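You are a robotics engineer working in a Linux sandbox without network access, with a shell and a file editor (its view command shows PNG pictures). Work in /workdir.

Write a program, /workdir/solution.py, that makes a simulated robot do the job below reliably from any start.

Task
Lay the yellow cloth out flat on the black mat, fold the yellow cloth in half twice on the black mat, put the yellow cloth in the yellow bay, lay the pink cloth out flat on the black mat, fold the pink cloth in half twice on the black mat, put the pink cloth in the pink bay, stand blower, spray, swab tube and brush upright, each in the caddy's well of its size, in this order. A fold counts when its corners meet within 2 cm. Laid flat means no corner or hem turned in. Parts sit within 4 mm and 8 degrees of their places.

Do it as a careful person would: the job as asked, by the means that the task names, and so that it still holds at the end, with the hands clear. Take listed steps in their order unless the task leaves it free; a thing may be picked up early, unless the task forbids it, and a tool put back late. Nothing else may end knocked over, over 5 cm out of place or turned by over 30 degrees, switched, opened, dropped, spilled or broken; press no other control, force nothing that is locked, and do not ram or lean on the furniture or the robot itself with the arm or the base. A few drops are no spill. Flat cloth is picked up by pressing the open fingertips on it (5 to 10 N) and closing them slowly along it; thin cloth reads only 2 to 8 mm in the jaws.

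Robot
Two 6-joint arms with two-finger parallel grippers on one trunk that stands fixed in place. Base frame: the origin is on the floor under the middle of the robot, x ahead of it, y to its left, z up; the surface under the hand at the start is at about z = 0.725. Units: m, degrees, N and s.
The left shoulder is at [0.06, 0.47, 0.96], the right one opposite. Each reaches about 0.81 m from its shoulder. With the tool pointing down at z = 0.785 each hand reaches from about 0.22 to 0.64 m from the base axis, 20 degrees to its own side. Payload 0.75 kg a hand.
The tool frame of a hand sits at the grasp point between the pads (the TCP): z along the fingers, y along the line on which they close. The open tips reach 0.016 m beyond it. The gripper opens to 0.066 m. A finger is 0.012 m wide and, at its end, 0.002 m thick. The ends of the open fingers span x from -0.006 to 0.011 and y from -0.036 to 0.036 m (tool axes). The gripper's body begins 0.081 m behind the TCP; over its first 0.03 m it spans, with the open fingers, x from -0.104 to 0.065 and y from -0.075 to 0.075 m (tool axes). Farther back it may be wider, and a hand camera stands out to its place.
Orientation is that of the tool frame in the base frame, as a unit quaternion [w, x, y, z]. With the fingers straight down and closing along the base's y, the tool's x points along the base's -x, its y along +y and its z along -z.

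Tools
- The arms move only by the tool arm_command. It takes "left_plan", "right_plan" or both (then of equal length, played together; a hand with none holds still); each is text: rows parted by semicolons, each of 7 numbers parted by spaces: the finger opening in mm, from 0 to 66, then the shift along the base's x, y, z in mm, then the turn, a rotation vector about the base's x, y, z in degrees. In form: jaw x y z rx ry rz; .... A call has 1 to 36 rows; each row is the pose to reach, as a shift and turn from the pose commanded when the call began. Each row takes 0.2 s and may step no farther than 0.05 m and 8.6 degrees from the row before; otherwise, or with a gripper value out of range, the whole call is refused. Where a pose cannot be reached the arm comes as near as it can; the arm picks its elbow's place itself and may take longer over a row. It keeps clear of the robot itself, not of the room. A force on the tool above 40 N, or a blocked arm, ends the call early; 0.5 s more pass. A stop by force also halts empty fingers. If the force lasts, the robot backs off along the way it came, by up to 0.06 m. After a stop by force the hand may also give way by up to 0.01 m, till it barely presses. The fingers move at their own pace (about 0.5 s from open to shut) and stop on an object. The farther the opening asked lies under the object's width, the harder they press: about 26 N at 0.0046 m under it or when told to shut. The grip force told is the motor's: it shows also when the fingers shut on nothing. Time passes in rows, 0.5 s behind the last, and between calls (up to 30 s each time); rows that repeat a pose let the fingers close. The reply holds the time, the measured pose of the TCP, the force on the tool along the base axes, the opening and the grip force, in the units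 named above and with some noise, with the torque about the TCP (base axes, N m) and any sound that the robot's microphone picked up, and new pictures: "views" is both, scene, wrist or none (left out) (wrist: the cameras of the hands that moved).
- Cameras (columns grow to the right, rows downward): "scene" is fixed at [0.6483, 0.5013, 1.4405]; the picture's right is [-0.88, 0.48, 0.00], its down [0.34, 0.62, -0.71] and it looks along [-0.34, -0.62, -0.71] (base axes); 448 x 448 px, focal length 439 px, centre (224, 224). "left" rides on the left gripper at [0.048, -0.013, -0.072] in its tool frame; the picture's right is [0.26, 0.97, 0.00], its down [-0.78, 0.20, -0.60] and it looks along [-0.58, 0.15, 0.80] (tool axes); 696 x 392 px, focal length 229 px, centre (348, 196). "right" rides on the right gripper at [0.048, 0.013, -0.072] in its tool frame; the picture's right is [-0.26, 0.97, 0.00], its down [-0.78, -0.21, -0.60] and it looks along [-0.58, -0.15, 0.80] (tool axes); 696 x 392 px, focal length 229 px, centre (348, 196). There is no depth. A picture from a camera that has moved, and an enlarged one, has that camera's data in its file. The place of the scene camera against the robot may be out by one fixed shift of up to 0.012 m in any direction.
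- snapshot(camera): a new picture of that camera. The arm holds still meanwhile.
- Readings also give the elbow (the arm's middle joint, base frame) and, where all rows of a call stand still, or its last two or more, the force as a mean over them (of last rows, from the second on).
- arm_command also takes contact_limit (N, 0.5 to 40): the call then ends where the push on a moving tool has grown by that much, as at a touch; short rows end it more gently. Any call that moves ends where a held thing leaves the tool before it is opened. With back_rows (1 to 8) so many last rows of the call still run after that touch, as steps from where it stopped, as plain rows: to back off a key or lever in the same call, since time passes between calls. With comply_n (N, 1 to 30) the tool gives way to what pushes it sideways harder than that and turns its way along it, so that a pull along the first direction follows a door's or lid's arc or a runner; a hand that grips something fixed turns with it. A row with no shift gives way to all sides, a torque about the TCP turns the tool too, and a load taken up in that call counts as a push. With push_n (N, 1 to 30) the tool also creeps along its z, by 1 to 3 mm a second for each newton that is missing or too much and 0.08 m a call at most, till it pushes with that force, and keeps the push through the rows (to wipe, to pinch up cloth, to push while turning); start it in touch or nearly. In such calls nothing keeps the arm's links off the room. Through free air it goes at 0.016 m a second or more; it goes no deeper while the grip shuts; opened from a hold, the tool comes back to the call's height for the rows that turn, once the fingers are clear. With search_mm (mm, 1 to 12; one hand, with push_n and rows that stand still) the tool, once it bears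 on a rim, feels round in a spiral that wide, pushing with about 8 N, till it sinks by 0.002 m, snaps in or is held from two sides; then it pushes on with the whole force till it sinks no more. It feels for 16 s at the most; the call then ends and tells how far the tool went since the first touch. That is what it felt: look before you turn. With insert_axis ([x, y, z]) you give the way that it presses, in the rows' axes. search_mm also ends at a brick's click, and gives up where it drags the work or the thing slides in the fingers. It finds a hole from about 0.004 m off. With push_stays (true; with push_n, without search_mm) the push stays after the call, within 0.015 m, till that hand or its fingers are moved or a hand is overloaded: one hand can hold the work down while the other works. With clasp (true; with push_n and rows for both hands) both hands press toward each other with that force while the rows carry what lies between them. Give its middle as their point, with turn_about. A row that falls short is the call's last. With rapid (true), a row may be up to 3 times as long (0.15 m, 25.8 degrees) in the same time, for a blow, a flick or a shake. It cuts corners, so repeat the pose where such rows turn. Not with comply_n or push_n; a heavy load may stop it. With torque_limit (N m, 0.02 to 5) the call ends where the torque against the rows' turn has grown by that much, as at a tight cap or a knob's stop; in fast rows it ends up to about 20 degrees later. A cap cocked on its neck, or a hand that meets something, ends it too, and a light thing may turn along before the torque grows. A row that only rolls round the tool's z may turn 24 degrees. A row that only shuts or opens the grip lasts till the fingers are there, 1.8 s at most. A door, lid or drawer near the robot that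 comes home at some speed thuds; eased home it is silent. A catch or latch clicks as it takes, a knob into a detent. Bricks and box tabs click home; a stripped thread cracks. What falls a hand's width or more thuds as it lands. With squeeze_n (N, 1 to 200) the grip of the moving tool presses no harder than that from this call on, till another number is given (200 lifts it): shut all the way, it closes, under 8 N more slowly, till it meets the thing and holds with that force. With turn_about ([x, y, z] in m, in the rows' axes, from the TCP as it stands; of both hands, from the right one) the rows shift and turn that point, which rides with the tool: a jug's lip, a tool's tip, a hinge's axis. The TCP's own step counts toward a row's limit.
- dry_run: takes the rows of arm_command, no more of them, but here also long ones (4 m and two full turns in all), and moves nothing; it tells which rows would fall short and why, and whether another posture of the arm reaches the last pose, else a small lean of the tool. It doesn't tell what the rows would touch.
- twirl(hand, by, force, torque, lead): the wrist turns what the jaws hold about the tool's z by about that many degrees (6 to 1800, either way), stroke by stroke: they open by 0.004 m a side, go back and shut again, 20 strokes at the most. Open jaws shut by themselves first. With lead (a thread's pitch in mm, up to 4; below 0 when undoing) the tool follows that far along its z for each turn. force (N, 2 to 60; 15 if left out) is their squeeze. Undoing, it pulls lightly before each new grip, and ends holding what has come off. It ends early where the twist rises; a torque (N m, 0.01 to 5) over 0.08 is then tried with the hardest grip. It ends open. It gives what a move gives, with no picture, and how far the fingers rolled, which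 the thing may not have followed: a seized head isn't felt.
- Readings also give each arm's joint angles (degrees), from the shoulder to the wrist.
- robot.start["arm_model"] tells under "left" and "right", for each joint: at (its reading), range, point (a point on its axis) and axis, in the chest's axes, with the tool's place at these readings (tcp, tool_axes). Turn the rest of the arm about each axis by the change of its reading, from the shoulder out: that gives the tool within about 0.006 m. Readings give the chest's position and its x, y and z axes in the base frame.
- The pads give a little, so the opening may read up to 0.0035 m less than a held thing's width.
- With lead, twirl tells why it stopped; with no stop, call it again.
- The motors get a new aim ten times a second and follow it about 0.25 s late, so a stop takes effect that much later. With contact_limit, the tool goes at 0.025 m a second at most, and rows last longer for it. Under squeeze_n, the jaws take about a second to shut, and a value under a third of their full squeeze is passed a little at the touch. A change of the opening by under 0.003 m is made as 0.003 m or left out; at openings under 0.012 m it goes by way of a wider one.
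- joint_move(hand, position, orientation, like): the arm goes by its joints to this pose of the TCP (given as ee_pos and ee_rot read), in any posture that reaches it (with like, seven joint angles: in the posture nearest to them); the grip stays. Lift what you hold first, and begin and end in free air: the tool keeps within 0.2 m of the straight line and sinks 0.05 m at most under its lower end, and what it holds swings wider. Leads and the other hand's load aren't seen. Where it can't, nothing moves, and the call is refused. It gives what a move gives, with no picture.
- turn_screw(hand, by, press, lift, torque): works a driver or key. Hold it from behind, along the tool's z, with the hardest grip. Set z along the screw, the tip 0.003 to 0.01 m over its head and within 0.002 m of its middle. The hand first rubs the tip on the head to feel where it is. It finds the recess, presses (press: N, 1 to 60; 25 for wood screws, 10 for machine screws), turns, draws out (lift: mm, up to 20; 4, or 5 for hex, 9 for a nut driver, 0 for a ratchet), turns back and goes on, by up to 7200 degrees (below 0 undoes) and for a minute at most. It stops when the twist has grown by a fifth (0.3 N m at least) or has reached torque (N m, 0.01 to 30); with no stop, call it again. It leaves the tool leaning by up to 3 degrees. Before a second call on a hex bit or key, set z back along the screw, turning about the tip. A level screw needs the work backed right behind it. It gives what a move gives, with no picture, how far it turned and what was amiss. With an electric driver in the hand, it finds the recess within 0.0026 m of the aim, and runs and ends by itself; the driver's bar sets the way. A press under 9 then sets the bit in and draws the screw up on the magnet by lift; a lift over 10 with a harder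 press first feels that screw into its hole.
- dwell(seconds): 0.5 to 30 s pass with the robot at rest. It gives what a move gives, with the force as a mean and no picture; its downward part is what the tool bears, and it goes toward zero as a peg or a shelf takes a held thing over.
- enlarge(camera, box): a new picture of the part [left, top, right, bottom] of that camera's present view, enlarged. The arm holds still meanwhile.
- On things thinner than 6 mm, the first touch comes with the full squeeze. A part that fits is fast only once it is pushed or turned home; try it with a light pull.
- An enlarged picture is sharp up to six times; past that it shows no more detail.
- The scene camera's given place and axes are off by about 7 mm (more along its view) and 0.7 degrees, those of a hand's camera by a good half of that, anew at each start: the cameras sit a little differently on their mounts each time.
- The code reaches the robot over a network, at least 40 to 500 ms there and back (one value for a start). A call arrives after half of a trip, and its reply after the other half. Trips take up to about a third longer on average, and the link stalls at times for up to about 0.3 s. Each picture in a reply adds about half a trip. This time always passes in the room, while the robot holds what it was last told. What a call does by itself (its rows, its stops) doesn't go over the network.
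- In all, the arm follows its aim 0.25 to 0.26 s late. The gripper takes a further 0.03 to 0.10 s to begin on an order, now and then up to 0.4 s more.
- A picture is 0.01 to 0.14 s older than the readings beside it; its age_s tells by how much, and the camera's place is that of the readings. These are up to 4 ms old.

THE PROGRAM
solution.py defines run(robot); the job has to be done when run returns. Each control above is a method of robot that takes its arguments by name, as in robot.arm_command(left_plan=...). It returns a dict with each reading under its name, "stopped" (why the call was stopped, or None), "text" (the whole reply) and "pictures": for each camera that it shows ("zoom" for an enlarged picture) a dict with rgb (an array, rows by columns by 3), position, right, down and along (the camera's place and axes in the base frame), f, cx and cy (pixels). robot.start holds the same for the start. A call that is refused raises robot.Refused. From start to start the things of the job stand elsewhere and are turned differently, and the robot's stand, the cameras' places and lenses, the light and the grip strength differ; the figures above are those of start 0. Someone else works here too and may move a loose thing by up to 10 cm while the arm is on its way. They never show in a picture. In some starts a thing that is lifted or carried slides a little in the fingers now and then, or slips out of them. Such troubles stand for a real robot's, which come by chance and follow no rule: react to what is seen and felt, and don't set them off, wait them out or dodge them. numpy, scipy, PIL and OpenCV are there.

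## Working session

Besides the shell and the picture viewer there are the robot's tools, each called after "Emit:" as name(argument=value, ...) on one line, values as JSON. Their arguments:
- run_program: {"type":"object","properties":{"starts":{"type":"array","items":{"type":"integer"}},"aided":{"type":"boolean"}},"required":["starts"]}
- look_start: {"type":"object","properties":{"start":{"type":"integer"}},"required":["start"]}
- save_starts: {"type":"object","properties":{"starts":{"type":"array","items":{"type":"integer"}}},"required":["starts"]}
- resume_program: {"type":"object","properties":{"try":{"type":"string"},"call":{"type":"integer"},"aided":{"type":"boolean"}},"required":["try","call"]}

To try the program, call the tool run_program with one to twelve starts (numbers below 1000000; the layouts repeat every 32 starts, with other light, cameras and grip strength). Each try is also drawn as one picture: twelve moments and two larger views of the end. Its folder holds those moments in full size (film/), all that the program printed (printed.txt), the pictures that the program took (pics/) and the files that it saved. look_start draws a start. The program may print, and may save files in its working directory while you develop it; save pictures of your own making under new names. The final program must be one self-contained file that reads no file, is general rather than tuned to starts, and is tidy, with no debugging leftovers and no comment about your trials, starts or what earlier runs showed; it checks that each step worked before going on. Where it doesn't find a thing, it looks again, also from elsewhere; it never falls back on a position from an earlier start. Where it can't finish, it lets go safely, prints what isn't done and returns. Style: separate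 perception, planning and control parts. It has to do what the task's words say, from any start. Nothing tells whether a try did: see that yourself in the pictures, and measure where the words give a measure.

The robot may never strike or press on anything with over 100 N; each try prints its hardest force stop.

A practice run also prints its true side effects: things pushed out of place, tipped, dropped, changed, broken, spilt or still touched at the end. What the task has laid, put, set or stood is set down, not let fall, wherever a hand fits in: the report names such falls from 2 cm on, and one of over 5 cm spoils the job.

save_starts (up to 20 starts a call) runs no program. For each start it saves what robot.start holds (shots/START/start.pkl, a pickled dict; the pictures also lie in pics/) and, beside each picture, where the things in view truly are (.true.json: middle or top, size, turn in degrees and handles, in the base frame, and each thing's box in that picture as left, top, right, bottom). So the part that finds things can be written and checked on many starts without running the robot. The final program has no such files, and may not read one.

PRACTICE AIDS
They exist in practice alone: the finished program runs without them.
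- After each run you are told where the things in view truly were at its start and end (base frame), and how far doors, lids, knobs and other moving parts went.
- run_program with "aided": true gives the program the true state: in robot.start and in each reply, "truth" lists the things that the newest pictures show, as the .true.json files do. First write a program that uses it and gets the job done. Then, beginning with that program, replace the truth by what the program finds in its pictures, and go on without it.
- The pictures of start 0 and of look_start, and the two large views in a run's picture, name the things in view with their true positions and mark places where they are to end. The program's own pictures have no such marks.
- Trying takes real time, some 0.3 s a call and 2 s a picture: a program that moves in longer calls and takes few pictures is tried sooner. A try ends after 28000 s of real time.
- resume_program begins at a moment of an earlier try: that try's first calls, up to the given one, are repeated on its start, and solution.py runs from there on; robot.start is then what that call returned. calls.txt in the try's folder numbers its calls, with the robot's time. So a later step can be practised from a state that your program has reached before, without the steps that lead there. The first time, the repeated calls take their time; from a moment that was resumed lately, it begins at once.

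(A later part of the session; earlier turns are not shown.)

```bash
cd /workdir; wc -l src/*.py; cat src/e_job2.py
```

```text
   188 src/a_geometry.py
   284 src/b_perception.py
   199 src/b_perception2.py
   221 src/b_perception3.py
    91 src/c_planning.py
   470 src/c_planning2.py
   103 src/c_planning3.py
   280 src/d_control.py
    56 src/e_job.py
   296 src/e_job2.py
   221 src/e_job3.py
    24 src/f_run.py
  2433 total


# --------------------------------------------------------------------------------------
# The job: one cloth
# --------------------------------------------------------------------------------------
class ClothJob:
    """Lays one cloth flat, folds it twice and puts it in its bay, looking after each move."""

    MOVES = 30

    def __init__(self, rig, colour):
        self.rig, self.colour = rig, colour
        self.table = Table(rig.kinematics, rig.calibration.place("mat"), rig.calibration.place("caddy"), np.zeros((0, 2)))
        self.bay = self.table.caddy.apply(at_height(BAY_CENTRES[colour], 0.0))[:2]
        self.history, self.expected = History(), None

    def silhouette(self, view, grid, colour):
        return cloth_silhouette(view, colour, grid, barred=over_caddy(self.table.caddy, grid.points(0.0), 0.003))

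    def places_to_look(self):
        """Where the cloth should be, then where the scene camera shows it, then all over the table."""
        if self.expected is not None:
            yield self.expected
        self.rig.rest(*HANDS)
        shape = self.silhouette(self.rig.look("scene"), Grid(np.array([0.15, -0.6]), np.array([0.8, 0.55]), 0.002), self.colour)
        if shape:
            yield shape.centre
        yield from (self.table.on_mat(0.0, y) for y in (0.0, 0.25, 0.45))

    def find(self, cover=0.16):
        """The cloth's silhouette, from a viewpoint that shows all of it."""
        for centre in self.places_to_look():
            best = None
            for attempt in range(3):
                hand = "left" if centre[1] > (0.08 if attempt < 2 else -0.05) else "right"
                view, grid = self.rig.survey(hand, centre, cover + 0.02 * attempt, 0.07)
                shape = self.silhouette(view, grid, self.colour)
                if shape is None:
                    break
                shape.view = view  #dbg
                best = min(best or shape, shape, key=lambda found: found.hidden)
                if shape.hidden < 0.015:
                    break
                dbg("hidden", shape.hidden); draw(shape, view, "hidden")  #dbg
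                centre = (shape.rim.min(axis=0) + shape.rim.max(axis=0)) / 2
            if best:
                other = self.silhouette(view, grid, next(colour for colour in BAY_CENTRES if colour != self.colour))
                self.table.other_cloth = other.rim if other else self.table.other_cloth
                self.expected = best.centre
                report(self, best); checkpoint(self, 'see')  #dbg
                return best
        raise Unfinished(f"the {self.colour} cloth was not found")

    def lies_open(self, quad):
        """Whether the cloth lies on the mat and open but for its very edges."""
        dbg("quad", mm(quad.lengths), "dent bulge blunt skew margin", mm([quad.dent, quad.bulge, quad.blunt, quad.skew, quad.margin_on(self.table.mat, MAT_SIZE)]), mm(quad.blunts))  #dbg
        return (np.all(np.abs(quad.lengths - CLOTH_SIDE + 0.018) < 0.034) and quad.skew < 0.035 and quad.dent < 0.035
                and quad.blunt < 0.04 and quad.margin_on(self.table.mat, MAT_SIZE) > -0.015)

    def iron(self, sheet):
        """Strokes out the edges that are turned up or in. Gives the sheet as it then lies."""
        tried = []
        for _ in range(6):
            lacks = plan_ironing(find_lacks(sheet), tried)
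            offsets(self, sheet, "iron"); dbg("lacks", [(each.rank, mm(each.depth)) for each in lacks])  #dbg
            if not lacks or not self.lies_open(sheet):
                break
            tried += lacks
            plans = list(filter(None, [ironing_stroke(self.table, lack) for lack in lacks]))
            draw(sheet.shape, sheet.shape.view, "iron", [(s.pose.tip[:2], s.pose.tip[:2] + 1.8 * s.drift[:2]) for _, s in plans])  #dbg
            for hand, stroke in plans:
                if self.rig.touch({hand: stroke}):
                    self.rig.stroke({hand: stroke}, FULL_OPEN, [*np.linspace(0.125, 1, 8), 1.0])
                    state(self.rig, [hand], "ironed")  #dbg
                self.rig.withdraw([hand])
            sheet = Quad(self.find()) if plans else sheet
        return sheet

    def lay_flat(self):
        """Spreads the cloth by ever better corners, and irons it, till it lies flat on the mat."""
        best_area, idle, tolerance = 0.0, 0, 0.011
        for _ in range(self.MOVES):
            sheet = Quad(self.find())
            if self.lies_open(sheet):
                sheet = self.iron(sheet)
                worst = max(lack.depth for lack in find_lacks(sheet))
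                dbg("worst", mm(worst))  #dbg
                if worst < tolerance and sheet.skew < 0.02 and sheet.margin_on(self.table.mat, MAT_SIZE) > 0:
                    return sheet
                tolerance += 0.002
            shape = sheet.shape
            best_area, idle = (shape.area, 0) if shape.area > best_area + 0.003 else (best_area, idle + 1)
            stuck = idle > 3 and shape.area < 0.8 * CLOTH_SIDE ** 2
            spread = None if stuck else plan_spread(self.table, shape, self.history)
            if spread:
                show(shape, "spread", spread.grasps, spread.handles)  #dbg
                self.spread(spread)
                continue
            drag = plan_drag(self.table, shape, self.history)
            if drag is None:
                raise Unfinished(f"the {self.colour} cloth is out of reach")
            show(shape, "drag", {drag.hand: drag.grasp}, {drag.hand: drag.handle})  #dbg
            self.drag(drag)
            best_area, idle = 0.0, 0
        raise Unfinished(f"the {self.colour} cloth could not be laid flat")

    def take(self, grasps, handles):
        """Takes hold and lifts a little. If a hand is empty, lets go again and notes where."""
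        rig = self.rig
        if len(rig.take(grasps)) == len(grasps):
            rig.shift({hand: 0.025 * UP for hand in grasps}, speed=0.08)
            state(rig, grasps, "lifted")  #dbg
        empty = [hand for hand in grasps if hand not in rig.holding(grasps) or rig.jaw[hand] > 0]
        if empty:
            dbg("MISSED", empty)  #dbg
            self.history.missed += [handles[hand].point for hand in empty]
            rig.let_go(grasps)
        return not empty

    def set_down(self, hands):
        """After a move was cut short: lowers whatever the hands hold on to the table."""
        rig = self.rig
        dbg("SET DOWN")  #dbg
        ends = {hand: rig.pose(hand) for hand in hands}
        aside = at_height(self.table.on_mat(0.0, 0.05) - np.mean([pose.tip[:2] for pose in ends.values()], axis=0), 0.0)
        for height in (max(0.82, *(pose.tip[2] for pose in ends.values())), MAT_Z + 0.035):
            rig.follow({hand: leaning_into_reach(rig.kinematics[hand], tip_pose(at_height(pose.tip + aside, height), pose.R))
                        for hand, pose in ends.items()}, speed=0.12)
        rig.let_go(hands)
        self.history, self.expected = History(), self.table.on_mat(0.0, 0.05)

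    def drag(self, plan):
        rig, hand = self.rig, plan.hand
        if not self.take({hand: plan.grasp}, {hand: plan.handle}):
            return
        if rig.pursue({hand: plan.rise}, pause=2) or rig.pursue({hand: plan.lay}):
            return self.set_down([hand])
        rig.let_go([hand])
        start, end = plan.rise[-1].tip[:2], plan.lay[-1].tip[:2]
        self.history = History(unit(start - end), [end] * int(plan.handle.merit > 0.9))
        self.expected = end + 0.15 * self.history.trail

    def tauten(self, span, now):
        """Draws the hands apart till the cloth between them is taut. Gives its length, or None."""
        rig, now = self.rig, now.copy()
        length = span_state({hand: rig.pose(hand) for hand in HANDS})[4]
        for step in range(10):
            now[4] += 0.022
            stop = rig.follow(span.paths([now]), speed=0.07, pause=1)
            before, length = length, span_state({hand: rig.pose(hand) for hand in HANDS})[4]
            pull = (rig.force("right") - rig.force("left"))[:2] @ direction(now[3])
            dbg("tauten", mm([now[4], length, length - before]), round(pull, 1))  #dbg
            if stop or len(rig.holding(HANDS)) < 2 or length > 0.34:
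                break
            if pull > 16 or step and length - before < 0.01:
                return length - 0.004
        return None

    def spread(self, plan):
        rig, span = self.rig, plan.span
        if not self.take(plan.grasps, plan.handles):
            return
        *up, hanging = rise(self.table, {hand: rig.pose(hand) for hand in HANDS})
        if rig.pursue(span.paths([*up, hanging])):
            return self.set_down(HANDS)
        neat = plan.length is not None
        taut = None if neat else self.tauten(span, hanging)
        length = plan.length or taut or span_state({hand: rig.pose(hand) for hand in HANDS})[4]
        start, *lay = (mat_lay if neat else outward_lay)(self.table, length)
        state(rig, HANDS, "taut neat %s" % neat)  #dbg
        if rig.pursue(span.paths(between([*hanging[:4], length, 0.0], start, 3)), pause=3):
            return self.set_down(HANDS)
        if neat:
            rig.settle(HANDS, 0.002, 2, (0, 0, 1))
            state(rig, HANDS, "level")  #dbg
        if rig.pursue(span.paths(lay), speed=0.15, pause=1):
            return self.set_down(HANDS)
        state(rig, HANDS, "laid")  #dbg
        ends = [rig.pose(hand).tip[:2] for hand in HANDS if plan.handles[hand].merit > 0.9]
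        if neat:
            self.sweep_off(span, lay)
        else:
            rig.let_go(HANDS)
        self.history = History(unit(start[:2] - lay[-1][:2]), ends, doubled=taut is not None and taut > 0.255)
        self.expected = lay[-1][:2] + 0.115 * self.history.trail

    def sweep_off(self, span, lay):
        """Opens the hands a little and goes on, so that the trailing fingers lay down what was held."""
        now, onward = lay[-1], np.array([*unit(lay[-1][:2] - lay[-2][:2]), 0.0, 0.0, 0.0, 0.0])
        self.rig.grip({hand: 26.0 for hand in HANDS})
        self.rig.follow(span.paths([now + 0.03 * onward + [0, 0, 0.002, 0, 0, 0],
                                    now + 0.04 * onward + [0, 0, 0.05, 0, 0.03, -now[5]]]), speed=0.08)
        self.rig.withdraw(HANDS)

    def fold_lengthwise(self, sheet):
        """Lifts the cloth by the middles of its side hems and trails it on to the mat, doubled."""
        rig = self.rig
        plan = plan_first_fold(self.table, sheet, self.bay)
        if plan is None:
            return None
        grasps, span, end = plan
        show(sheet.shape, "fold1", grasps)  #dbg
        if len(rig.take(grasps)) < 2:
            rig.let_go(HANDS)
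            return None
        up, lay = first_fold_states(span_state({hand: rig.pose(hand) for hand in HANDS}), end)
        if rig.pursue(span.paths(up), speed=0.1, pause=2) or rig.pursue(span.paths(lay), speed=0.1, pause=1):
            self.set_down(HANDS)
            return None
        state(rig, HANDS, "laid")  #dbg
        self.sweep_off(span, lay)
        self.expected = lay[-1][:2] + [0.055, 0.0]
        strip = Quad(self.find(0.14))
        dbg("strip", mm(strip.lengths), "dent bulge blunt skew margin", mm([strip.dent, strip.bulge, strip.blunt, strip.skew, strip.margin_on(self.table.mat, MAT_SIZE)]))  #dbg
        show(strip.shape, "strip", {}); offsets(self, strip, "strip"); checkpoint(self, "strip")  #dbg
        return strip

    def lift_end(self, strip, aside):
        """Scoops up the strip's right end. Gives the grasp if both layers came up, else puts it back."""
        rig, hand = self.rig, "right"
        inward = strip.inward(0)
        edge = strip.rim_at(0, aside)
        grasp = next(iter(scoops(rig.kinematics[hand], at_height(edge, MAT_Z), inward)), None)
        if grasp is None:
            return None
        if not rig.take({hand: grasp}):
            rig.let_go([hand])
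            return None
        lifted = held_pose(rig.kinematics[hand], edge + 0.055 * inward, MAT_Z + 0.045, grasp.yaw, inward, 8)
        rig.pursue({hand: [lifted]}, speed=0.1, pause=1)
        view = rig.look_at(hand, [at_height(edge + offset, z) for offset in itertools.product((-0.03, 0.03), (-0.02, 0.06)) for z in (MAT_Z, lifted.tip[2])])
        bare = bare_stretch(view, self.colour, edge, inward)
        dsave("lift2", view); dimg("lift2", cv2.resize(np.clip(view.rgb * 1.5, 0, 255).astype(np.uint8), (400, 300))); dbg("lift2 opening", grasp.opening, "bare", mm(bare), "width", mm(rig.width(hand)))  #dbg
        if bare > 0.025 and rig.holding([hand]):
            return grasp
        rig.put_back({hand: grasp})
        return None

    def fold_across(self, strip):
        """Turns the strip's right half over on to its left half."""
        rig, hand = self.rig, "right"
        for aside in (0.0, 0.013, -0.013):
            grasp = self.lift_end(strip, aside)
            if grasp:
                break
            strip = Quad(self.find(0.14))
            show(strip.shape, "again", {}); offsets(self, strip, "again")  #dbg
        else:
            return None
        along = unit(strip.middle_of(2) - strip.middle_of(0))
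        end = strip.middle_of(2) - 0.021 * along - (0.005 + aside) * left_of(along)
        arc, sweep = second_fold_paths(rig.kinematics[hand], grasp, grasp.shut.tip[:2], end)
        if rig.pursue({hand: arc}, speed=0.1, pause=1):
            self.set_down([hand])
            return None
        rig.settle([hand], 0.003, 2)
        state(rig, [hand], "laid")  #dbg
        rig.grip({hand: 18.0})
        rig.follow({hand: sweep}, speed=0.08)
        self.expected = strip.centre + 0.06 * along
        packet = Quad(self.find(0.1))
        dbg("packet", mm(packet.lengths), "dent bulge blunt skew margin", mm([packet.dent, packet.bulge, packet.blunt, packet.skew, packet.margin_on(self.table.mat, MAT_SIZE)]))  #dbg
        show(packet.shape, "packet", {}); offsets(self, packet, "packet"); checkpoint(self, "packet")  #dbg
        return packet

    def stow(self, packet):
        """Draws the folded cloth by its fold, low over the caddy's wall, into its bay."""
        rig, hand = self.rig, "right"
        arm = rig.kinematics[hand]
        grasp = next(iter(scoops(arm, at_height(packet.middle_of(0), MAT_Z), packet.inward(0), 42.0, 12.0, 0.0, 0.005, 0.01, 6.0)), None)
        if grasp is None or not rig.take({hand: grasp}):
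            rig.let_go([hand])
            return False
        way, sweep = stowing_paths(arm, grasp, rig.pose(hand).tip[:2], self.bay, self.table.caddy)
        if rig.pursue({hand: way}, speed=0.08, pause=1):
            self.set_down([hand])
            return False
        rig.settle([hand], 0.003, 2)
        state(rig, [hand], "laid")  #dbg
        rig.grip({hand: 22.0})
        rig.follow({hand: sweep}, speed=0.06)
        view, grid = rig.survey(hand, self.bay, 0.085, 0.02, (0.3,))
        dimg("bay", grid.sample(view, view.rgb, 0.735)[0]); dsave("bay", (view, grid, dict(_ST["truth"]))); spread_of(self.colour); checkpoint(self, "bay")  #dbg
        return True

    def do(self):
        _ST["cloth"] = self.colour  #dbg
        for _ in range(3):
            sheet = self.lay_flat()
            checkpoint(self, "flat")  #dbg
            strip = self.fold_lengthwise(sheet)
            packet = strip and self.fold_across(strip)
            if packet and self.stow(packet):
                return
            self.history = History(doubled=True)
        raise Unfinished(f"the {self.colour} cloth could not be folded and put in its bay")
```

```bash
cd /workdir; cat src/c_planning2.py
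```

```text
# --------------------------------------------------------------------------------------
# Planning: taking hold of cloth
# --------------------------------------------------------------------------------------
SIDES = {"left": 1, "right": -1}


def tilted(pose, toward, degrees):
    """The pose with its fingertips kept in place and pointing more toward a direction."""
    return tip_pose(pose.tip, turn(-np.radians(degrees) * at_height(left_of(toward), 0.0)) @ pose.R)


def leaning_into_reach(arm, pose):
    """The pose with its fingertips kept in place, leaning outward as far as it takes."""
    for lean in range(0, 70, 2):
        leaning = tilted(pose, direction(radial(arm, pose.tip)), lean)
        if arm.inverse(leaning)[1] > 0.016:
            break
    return leaning


def rolled(arm, pose, toward, degrees):
    """The pose tilted by up to so many degrees, as far as the wrist stays well bent and off the trunk."""
    for tilt in np.linspace(0, degrees, 9)[1:] if degrees else ():
        if arm.inverse(tilted(pose, toward, tilt))[0][4] < np.radians(15) or arm.off_trunk(tilted(pose, toward, tilt)) < 0.001:
            return tilted(pose, toward, tilt - degrees / 8)
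    return tilted(pose, toward, degrees)


def can_follow(arm, poses):
    """Whether the arm reaches all the poses, one after the other without unwinding a joint."""
    angles = np.array([arm.inverse(pose)[0] for pose in poses])
    return all(arm.reaches(pose, 0.008) for pose in poses) and np.abs(np.diff(angles, axis=0)).max() < np.radians(100)


def between(start, end, count):
    """So many even steps from one list of numbers to another, without the start."""
    return list(np.linspace(np.asarray(start, float), np.asarray(end, float), count + 1)[1:])


@dataclass
class Grasp:
    """The open fingertips press on at `pose`; the tool goes by `drift` while they shut."""

    pose: Pose
    yaw: float
    opening: float
    drift: np.ndarray
    force: float
    cost: float

    @property
    def shut(self):
        return self.pose.shifted(self.drift)

    @property
    def fingertips(self):
        return self.pose.tip[:2] + np.outer([-1, 1], self.pose.R[:2, 1]) * self.opening / 2000


def grasps_at(arm, tip, closing, opening, tilt, drift, force, cost=0.0):
    """The ways to set both fingertips down round `tip`, closing along a direction."""
    found = []
    for yaw in heading(closing) + np.array([90, -90]):
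        twist = abs(wrap(yaw - radial(arm, tip)))
        poses = ((lean, tilted(tip_pose(tip, tool_axes(yaw, lean if twist < 100 else -0.7 * lean)), closing, tilt))
                 for lean in range(0, 41, 4))
        poses = ((lean, pose) for lean, pose in poses if arm.reaches(pose) and arm.reaches(pose.shifted(drift + 0.04 * UP)))
        found += [Grasp(pose, yaw, opening, drift, force, cost + (lean / 40) ** 2 + (twist / 150) ** 2)
                  for lean, pose in itertools.islice(poses, 0, 7, 3)]
    return sorted(found, key=lambda grasp: grasp.cost)


def scoops(arm, edge, inward, opening=42.0, tilt=5.5, cost=0.0, beside=0.005, drift=0.018, force=8.5):
    """Grasps of all the layers at an edge: the outer fingertip comes down beside it and
    pushes it up against the inner one."""
    middle = edge + at_height((opening / 2000 - beside) * inward, opening / 2000 * np.sin(np.radians(tilt)))
    return grasps_at(arm, middle, inward, opening, tilt, at_height(drift * inward, edge[2] - middle[2]), force, cost)


def pinches(arm, middle, closing, opening=40.0, cost=0.0):
    """Grasps of the top layer alone: both fingertips press on it and raise a ridge."""
    return grasps_at(arm, middle, closing, opening, 0.0, np.zeros(3), 8.0, cost)


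@dataclass
class Span:
    """Two hands that hold the ends of a line. A state of it is: x, y and z of its middle,
    its heading from right to left, its length, and the fingers' roll toward its right."""

    arms: dict
    twists: dict

    def poses(self, state):
        x, y, z, bearing, length, roll = state
        along = direction(bearing)
        for pitch in range(0, 41, 6):
            poses = {}
            for hand, side in SIDES.items():
                axes = tool_axes(bearing + self.twists[hand], pitch, heading(-side * along))
                pose = tip_pose(np.array([x, y, z]) + at_height(side * length / 2 * along, 0.0), axes)
                poses[hand] = leaning_into_reach(self.arms[hand], rolled(self.arms[hand], pose, -left_of(along), roll))
            if hands_gap(*poses.values()) > 0.015:
                break
        return poses

    def paths(self, states):
        poses = [self.poses(state) for state in states]
        return {hand: [pair[hand] for pair in poses] for hand in HANDS}

    def can_follow(self, grasps, states):
        paths = self.paths(states)
        return (all(can_follow(self.arms[hand], [grasps[hand].shut] + paths[hand]) for hand in HANDS)
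                and all(hands_gap(*pair) > 0.005 for pair in zip(*paths.values())))


def span_state(poses):
    """The state of the line between the fingertips at these poses."""
    across = (poses["left"].tip - poses["right"].tip)[:2]
    return np.array([*(poses["left"].tip + poses["right"].tip) / 2, 90 + wrap(heading(across) - 90), norm(across), 0.0])


def grasp_pairs(options):
    """Pairs of grasps that keep the hands clear of each other, the handiest first."""
    for pair in sorted(itertools.product(options["left"], options["right"]), key=lambda pair: pair[0].cost + pair[1].cost):
        if all(hands_gap(*(grasp.pose.toward(grasp.shut, share) for grasp in pair)) > 0.01 for share in (0, 1)):
            yield dict(zip(HANDS, pair))


# --------------------------------------------------------------------------------------
# Planning: opening a crumpled cloth
# --------------------------------------------------------------------------------------
@dataclass
class Table:
    """What the cloth's plans need to know of the place of work."""

    arms: dict
    mat: Pose
    caddy: Pose
    other_cloth: np.ndarray

    def surface(self, place):
        on_mat = np.all(np.abs(self.mat.inverse().apply(at_height(place, 0.0))[:2]) < MAT_SIZE / 2)
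        return at_height(place, MAT_Z if on_mat else TABLE_Z)

    def is_clear(self, grasp):
        """Whether the fingertips keep on the table and off the caddy and the other cloth."""
        return not any(tip[0] < self.on_mat(-0.17, 0.0)[0] or over_caddy(self.caddy, tip, 0.015)
                       or (np.linalg.norm(self.other_cloth - tip, axis=1) < 0.012).any() for tip in grasp.fingertips)

    def on_mat(self, x, y):
        """A place given from the mat's middle along its sides."""
        return self.mat.apply([x, y, 0.0])[:2]

    @property
    def lane(self):
        """The y of the free lane, between both arms, in which a cloth is opened."""
        ahead = self.other_cloth[self.other_cloth[:, 1] > self.mat.p[1], 1]
        return float(np.clip(ahead.min(initial=1.0) - 0.17, self.mat.p[1] + 0.04, 0.0))


@dataclass
class Handle:
    """A place on a cloth's rim by which it may be taken."""

    point: np.ndarray
    inward: np.ndarray
    merit: float
    corner: Corner = None

    @property
    def is_square(self):
        return self.corner is not None and abs(self.corner.angle - 90) < 22 and self.corner.crookedness < 0.002


@dataclass
class History:
    """What the last moves tell of a cloth: which way it trailed, where true corners were let
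    go, whether it may lie double, and where a grasp came up empty."""

    trail: np.ndarray = None
    released: list = field(default_factory=list)
    doubled: bool = False
    missed: list = field(default_factory=list)


def find_handles(shape, history):
    """The corners of the silhouette, by how likely each is a corner of the cloth, and plain
    places on its outer rim between them. What hung lowest, and so trailed, is a corner."""
    handles = []
    for corner in shape.corners:
        merit = 0.7 * np.exp(-((corner.angle - 90) / 25) ** 2 - (corner.crookedness / 0.003) ** 2) + 0.1
        if history.trail is not None:
            merit += 0.8 * np.exp((corner.point @ history.trail - shape.extent(history.trail)[1]) / 0.05)
        merit += 0.5 * any(norm(corner.point - place) < 0.055 for place in history.released)
        square = corner.crookedness < 0.003
        handles.append(Handle(corner.point, corner.inward if square else shape.inward(corner.index), merit, corner))
    hull = cv2.convexHull((1000 * shape.rim).astype(np.float32))
    for index in range(0, len(shape.rim), 25):
        point = shape.rim[index]
        if cv2.pointPolygonTest(hull, tuple(1000 * point), True) < 5 and all(norm(point - h.point) > 0.02 for h in handles):
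            handles.append(Handle(point, shape.inward(index), 0.0))
    for handle in handles:
        handle.merit -= 0.3 * sum(norm(handle.point - place) < 0.03 for place in history.missed)
    return handles


def handle_grasps(table, hand, shape, handle, history, toward=None):
    """Grasps by a handle, best on its side toward a place. They keep away from the very tip
    of a corner, which would stay curled from the crease."""
    arm, found = table.arms[hand], []
    if history.doubled != (sum(norm(handle.point - place) < 0.03 for place in history.missed) % 3 == 2):
        for swing in (0, -45, 45, -75, 75):
            target, closing = handle.point + 0.045 * handle.inward, direction(heading(handle.inward) + swing)
            first, last = shape.section(target, closing, 0.07)
            if first < -0.022 and last > 0.022:
                found += pinches(arm, table.surface(target), closing, 36.0)
        return [grasp for grasp in found if table.is_clear(grasp)]
    index = int(np.linalg.norm(shape.rim - handle.point, axis=1).argmin())
    pointed = handle.corner is not None and handle.corner.angle < 135
    for run, swing in itertools.product((-38, 38) if pointed else (-30, 0, 30), (0, -30, 30)):
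        site = (index + run) % len(shape.rim)
        aside = 0.0 if toward is None or not pointed else 1 - unit(shape.rim[site] - handle.point) @ unit(toward - handle.point)
        closing = direction(heading(shape.inward(site, 12)) + swing)
        found += scoops(arm, table.surface(shape.rim[site]), closing, cost=(swing / 60) ** 2 + 0.3 * aside)
    return [grasp for grasp in found if table.is_clear(grasp)]


def hem_direction(handle, other):
    """The direction of the straight hem that leads from a square corner toward another, or None."""
    if not handle.is_square:
        return None
    hem = max((handle.corner.ahead, handle.corner.behind), key=lambda way: way @ (other.point - handle.point))
    return hem if hem @ unit(other.point - handle.point) > 0.85 else None


@dataclass
class Spread:
    """A plan to take a cloth by two places, draw them apart and lay it out. A hem is drawn to
    just under its known `length`, since a hard pull would crease it from end to end."""

    handles: dict
    grasps: dict
    span: Span
    length: float = None


def hanging_state(table, length):
    return np.array([0.36, table.lane, MAT_Z + 0.3, 90.0, length, 0.0])


def rise(table, poses):
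    """The states from where the hands took hold up to where the cloth hangs free."""
    now = span_state(poses)
    return between(now, hanging_state(table, now[4]), 4)


def outward_lay(table, length):
    """Trails the cloth out away from the robot, which leaves its lowest corners handy."""
    start = np.array([max(table.on_mat(-0.165, 0)[0], 0.27), table.lane, MAT_Z + 0.28, 90.0, length, 0.0])
    return [start] + between(start, [start[0] + 0.335, table.lane, MAT_Z + 0.022, 90.0, length, 0.0], 6)


def mat_lay(table, length):
    """Trails a cloth that hangs from one hem out over the mat, square with it. Its lower hem
    touches down while the hands already move, so that it stays behind."""
    bearing, hanging = heading(table.mat.R[:, 1]), CLOTH_SIDE - 0.026
    near = max(-0.022, 0.41 - table.mat.p[0]) - CLOTH_SIDE / 2
    ways = [[*table.on_mat(max(near + x, 0.25 - table.mat.p[0]), 0.022), MAT_Z + z, bearing, length, 0.0]
            for x, z in ((-0.05, hanging + 0.07), (-0.038, hanging + 0.034), (0.012, hanging + 0.008), (hanging, 0.016))]
    return [np.array(way) for way in ways[:-1]] + between(*ways[-2:], 6)


def hem_grasps(table, hand, shape, handle, hem, history):
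    """Scoops across a hem, as near to its end as it lies straight; after a miss, farther in."""
    inward = left_of(hem) * np.sign(left_of(hem) @ handle.inward)
    misses = sum(norm(handle.point - place) < 0.03 for place in history.missed)
    for run in (0.021, 0.028, 0.035):
        inside = handle.point + run * hem + 0.02 * inward
        first, _ = shape.section(inside, inward, 0.04)
        if first < -0.014:
            found = scoops(table.arms[hand], table.surface(inside + first * inward), inward, *((36.0, 4.0), (42.0, 12.0, 0.0, 0.005, 0.01, 6.0))[(misses + variant()) % 2])
            return [grasp for grasp in found if table.is_clear(grasp)]
    return []


def hem_spread(table, shape, handles, history):
    """A spread by the two ends of one hem, which is to end on the mat, or None."""
    hems = {hand: hem_direction(handles[hand], handles[other]) for hand, other in zip(HANDS, HANDS[::-1])}
    if history.doubled or any(hem is None for hem in hems.values()):
        return None
    options = {hand: hem_grasps(table, hand, shape, handles[hand], hem, history) for hand, hem in hems.items()}
    for grasps in itertools.islice(grasp_pairs(options), 4):
        span = Span(table.arms, {hand: grasps[hand].yaw - heading(-side * hems[hand]) for hand, side in SIDES.items()})
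        up = rise(table, {hand: grasp.shut for hand, grasp in grasps.items()})
        if all(span.can_follow(grasps, up + lay(table, 0.215)) for lay in (outward_lay, mat_lay)):
            apart = norm(handles["left"].point - handles["right"].point)
            return Spread(handles, grasps, span, up[-1][4] - 0.006 + (CLOTH_SIDE - apart) * (apart < CLOTH_SIDE - 0.016))
    return None


def rough_spread(table, shape, handles, history):
    options = {hand: handle_grasps(table, hand, shape, handles[hand], history, handles[other].point)
               for hand, other in zip(HANDS, HANDS[::-1])}
    for grasps in itertools.islice(grasp_pairs(options), 4):
        shut = {hand: grasp.shut for hand, grasp in grasps.items()}
        _, _, _, bearing, length, _ = span_state(shut)
        span = Span(table.arms, {hand: grasp.yaw - bearing for hand, grasp in grasps.items()})
        if span.can_follow(grasps, rise(table, shut) + outward_lay(table, length)):
            return Spread(handles, grasps, span)
    return None


def pair_merit(shape, one, other):
    """Best are two likely corners a side's length apart, with all the cloth on one side of them."""
    length = norm(one.point - other.point)
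    offsets = (shape.rim - one.point) @ left_of(unit(other.point - one.point))
    beyond = min(offsets.max(), -offsets.min())
    return one.merit + other.merit - 8 * max(0.0, 0.23 - length) - 20 * max(0.0, length - 0.275) - 12 * beyond


def near_hem(shape):
    """The ends of the side toward the robot, if the cloth lies nearly open and that side is whole."""
    quad = Quad(shape)
    if shape.area < 0.7 * CLOTH_SIDE ** 2 or abs(quad.lengths[3] - CLOTH_SIDE) > 0.02:
        return []
    corners = [Corner(quad.corners[k], unit(quad.sides[k]), -unit(quad.sides[k - 1]), 0.0, 0) for k in (3, 0)]
    return [{hand: Handle(corner.point, corner.inward, 1.0, corner) for hand, corner in zip(HANDS, corners)}]


def handle_pairs(shape, history):
    """Places for both hands, the most promising first."""
    pairs = [(pair_merit(shape, *pair), sorted(pair, key=lambda handle: -handle.point[1]))
             for pair in itertools.combinations(find_handles(shape, history), 2) if norm(pair[0].point - pair[1].point) > 0.15]
    return [dict(zip(HANDS, order)) for merit, pair in sorted(pairs, key=lambda entry: -entry[0])[:12] if merit > 0.6
            for order in [pair, pair[::-1]][:1 + (abs(unit(pair[0].point - pair[1].point)[1]) < 0.5)]]


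def plan_spread(table, shape, history):
    """The most promising spread that the arms can do, by a hem if they can, or None."""
    pairs = handle_pairs(shape, history)
    for planner, handles in [*itertools.product([hem_spread], pairs[:6] + near_hem(shape)), *itertools.product([rough_spread], pairs)]:
        plan = planner(table, shape, handles, history)
        if plan:
            dbg("spread merit", [round(float(h.merit), 2) for h in handles.values()], planner.__name__)  #dbg
            return plan
    return None


@dataclass
class Drag:
    """A plan to hang a cloth from one hand and trail it out across the lane."""

    hand: str
    handle: Handle
    grasp: Grasp
    rise: list
    lay: list


def drag_by(table, hand, handle, grasp):
    arm, side = table.arms[hand], SIDES[hand]
    start = np.array([max(table.on_mat(-0.11, 0)[0], 0.32), table.lane - side * 0.21, MAT_Z + 0.35])
    end = np.array([start[0] + 0.12, table.lane + side * 0.18, MAT_Z + 0.022])
    first = radial(arm, grasp.shut.tip) + wrap(grasp.yaw - radial(arm, grasp.shut.tip))
    outward = radial(arm, (start + end) / 2)
    untwisted = wrap(first + heading(start - end) - heading(handle.inward) - outward)
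    top = at_height(0.6 * grasp.shut.tip + 0.4 * start, start[2])
    for limit in (120, 80, 40):
        yaw = outward + np.clip(untwisted, -limit, limit)
        halfway = [*top, (first + yaw) / 2]
        rise, lay = ([leaning_into_reach(arm, tip_pose(way[:3], tool_axes(way[3]))) for way in ways] for ways in (
            between([*grasp.shut.tip, first], halfway, 3) + between(halfway, [*start, yaw], 3),
            between([*start, yaw], [*end, yaw], 6)))
        if can_follow(arm, [grasp.shut] + rise + lay):
            return Drag(hand, handle, grasp, rise, lay)
    return None


def plan_drag(table, shape, history):
    """A drag by the likeliest corner that a hand can get, or None."""
    handles = sorted(find_handles(shape, history), key=lambda handle: -handle.merit - 3 * norm(handle.point - shape.centre))
    for handle in handles:
        options = [(hand, grasp) for hand in HANDS for grasp in handle_grasps(table, hand, shape, handle, history)]
        for hand, grasp in sorted(options, key=lambda option: option[1].cost)[:5]:
            plan = drag_by(table, hand, handle, grasp)
            if plan:
                return plan
    return None


# --------------------------------------------------------------------------------------
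# Planning: folding and stowing
# --------------------------------------------------------------------------------------
def plan_ironing(lacks, tried):
    """The places to iron next: the worst of the surest kind that is left, well apart. A place
    is tried again only if it has got better."""
    left = [lack for lack in lacks if lack.depth > 0.0075 and not any(
        norm(lack.point - old.point) < 0.04 and lack.outward @ old.outward > 0.6 and lack.depth > old.depth - 0.004 for old in tried)]
    surest, chosen = max(1, min((lack.rank for lack in left), default=0)), []
    for lack in sorted(left, key=lambda lack: (-lack.depth - 0.3 * norm(lack.point - np.mean([each.point for each in lacks], axis=0)))):
        if lack.rank <= surest and all(norm(lack.point - other.point) > 0.07 for other in chosen):
            chosen.append(lack)
    return chosen


def ironing_stroke(table, lack):
    """A hand and its stroke that turns out an edge: one fingertip pins the cloth while the other,
    opening, runs under what is turned in and over the crease. None if neither hand can."""
    options = []
    for swing in (0, -20, 20, -35, 35):
        outward = direction(heading(lack.outward) + swing)
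        middle = at_height(lack.point - np.clip(lack.depth + 0.02, 0.035, 0.052) * outward, MAT_Z)
        if not over_caddy(table.caddy, middle[:2] + 0.067 * outward, 0.012):
            options += [(hand, stroke) for hand in HANDS for stroke in grasps_at(
                table.arms[hand], middle, outward, 8.0, 2.2, at_height(0.034 * outward, 0.001), 7.0, (swing / 30) ** 2)]
    return min(options, key=lambda option: option[1].cost, default=None)


def first_fold_states(now, end):
    """From the pinch up, out, and in again low to `end`, the fold's place and heading."""
    length, outward = now[4], -left_of(direction(end[2]))
    up = now + [0, 0, 0.145, 0, 0.008, 0]
    start = np.array([*(end[:2] + 0.15 * outward), MAT_Z + 0.135, end[2], length + 0.008, 0.0])
    return between(now, up, 3) + between(up, start, 3), between(start, [*end[:2], MAT_Z + 0.014, end[2], length, 25.0], 6)


def plan_first_fold(table, sheet, bay):
    """Pinches at the middles of the side hems, and a place for the fold in line with the bay."""
    nearer = -0.0025 * sheet.inward(3)
    options = {hand: pinches(table.arms[hand], at_height(sheet.middle_of(side) + 0.021 * sheet.inward(side) + nearer, MAT_Z),
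                             unit(sheet.sides[side])) for hand, side in (("left", 2), ("right", 0))}
    in_line = table.mat.inverse().apply(at_height(bay, 0.0))[0] - 0.055
    for grasps in itertools.islice(grasp_pairs(options), 4):
        now = span_state({hand: grasp.shut for hand, grasp in grasps.items()})
        span = Span(table.arms, {hand: grasp.yaw - now[3] for hand, grasp in grasps.items()})
        for x in np.arange(np.clip(in_line, -0.11, -0.02), -0.12, -0.01):
            end = np.array([*table.on_mat(x, 0.016), heading(table.mat.R[:, 1])])
            if span.can_follow(grasps, sum(first_fold_states(now, end), [])):
                return grasps, span, end
    return None


def held_pose(arm, place, z, yaw, toward, tilt):
    return leaning_into_reach(arm, rolled(arm, tip_pose(at_height(place, z), tool_axes(yaw)), toward, tilt))


def second_fold_paths(arm, grasp, start, end):
    """The arc that turns the held edge over, and the sweep that lays it down."""
    along = unit(end - start)
    arc = [held_pose(arm, start + share * (end - start), MAT_Z + z, grasp.yaw, along, tilt) for share, z, tilt in (
        (0.25, 0.07, 4), (0.5, 0.1, 0), (0.75, 0.07, 0), (0.92, 0.035, 0), (1.0, 0.018, 0))]
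    return arc, [held_pose(arm, end + run * along, MAT_Z + z, grasp.yaw, along, 0) for run, z in ((0.035, 0.02), (0.043, 0.07))]


def stowing_paths(arm, grasp, start, bay, caddy):
    """The way of the held fold: over to the bay's line, over the wall and down at the bay's far
    side, the hand turning with the way; and the sweep that lays the fold down."""
    back = caddy.R[:2, 1]
    wall, end = bay + 0.09 * back, bay - 0.047 * back
    run, aside = (start - wall) @ back, (start - wall) - (start - wall) @ back * back
    shares = np.linspace(1, 0, 7)[1:]
    places = [wall + share * run * back + aside * np.sin(share * np.pi / 2) ** 3 for share in shares] + [bay + 0.03 * back, end + 0.008 * back, end]
    heights = [*np.interp(shares, (0, 0.3, 1), (0.052, 0.045, 0.012)), 0.05, 0.044, 0.022]
    trailing = [unit(before - place) for before, place in zip([start] + places, places)]
    twist = wrap(grasp.yaw - heading(grasp.drift))
    way = [held_pose(arm, place, MAT_Z + z, heading(unit(trail + back)) + twist, back, 12) for place, z, trail in zip(places, heights, trailing)]
    return way, [held_pose(arm, end - run * back, MAT_Z + z, heading(back) + twist, back, tilt)
                 for run, z, tilt in ((0.015, 0.026, 8), (0.03, 0.038, 4), (0.03, 0.09, 0))]
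```

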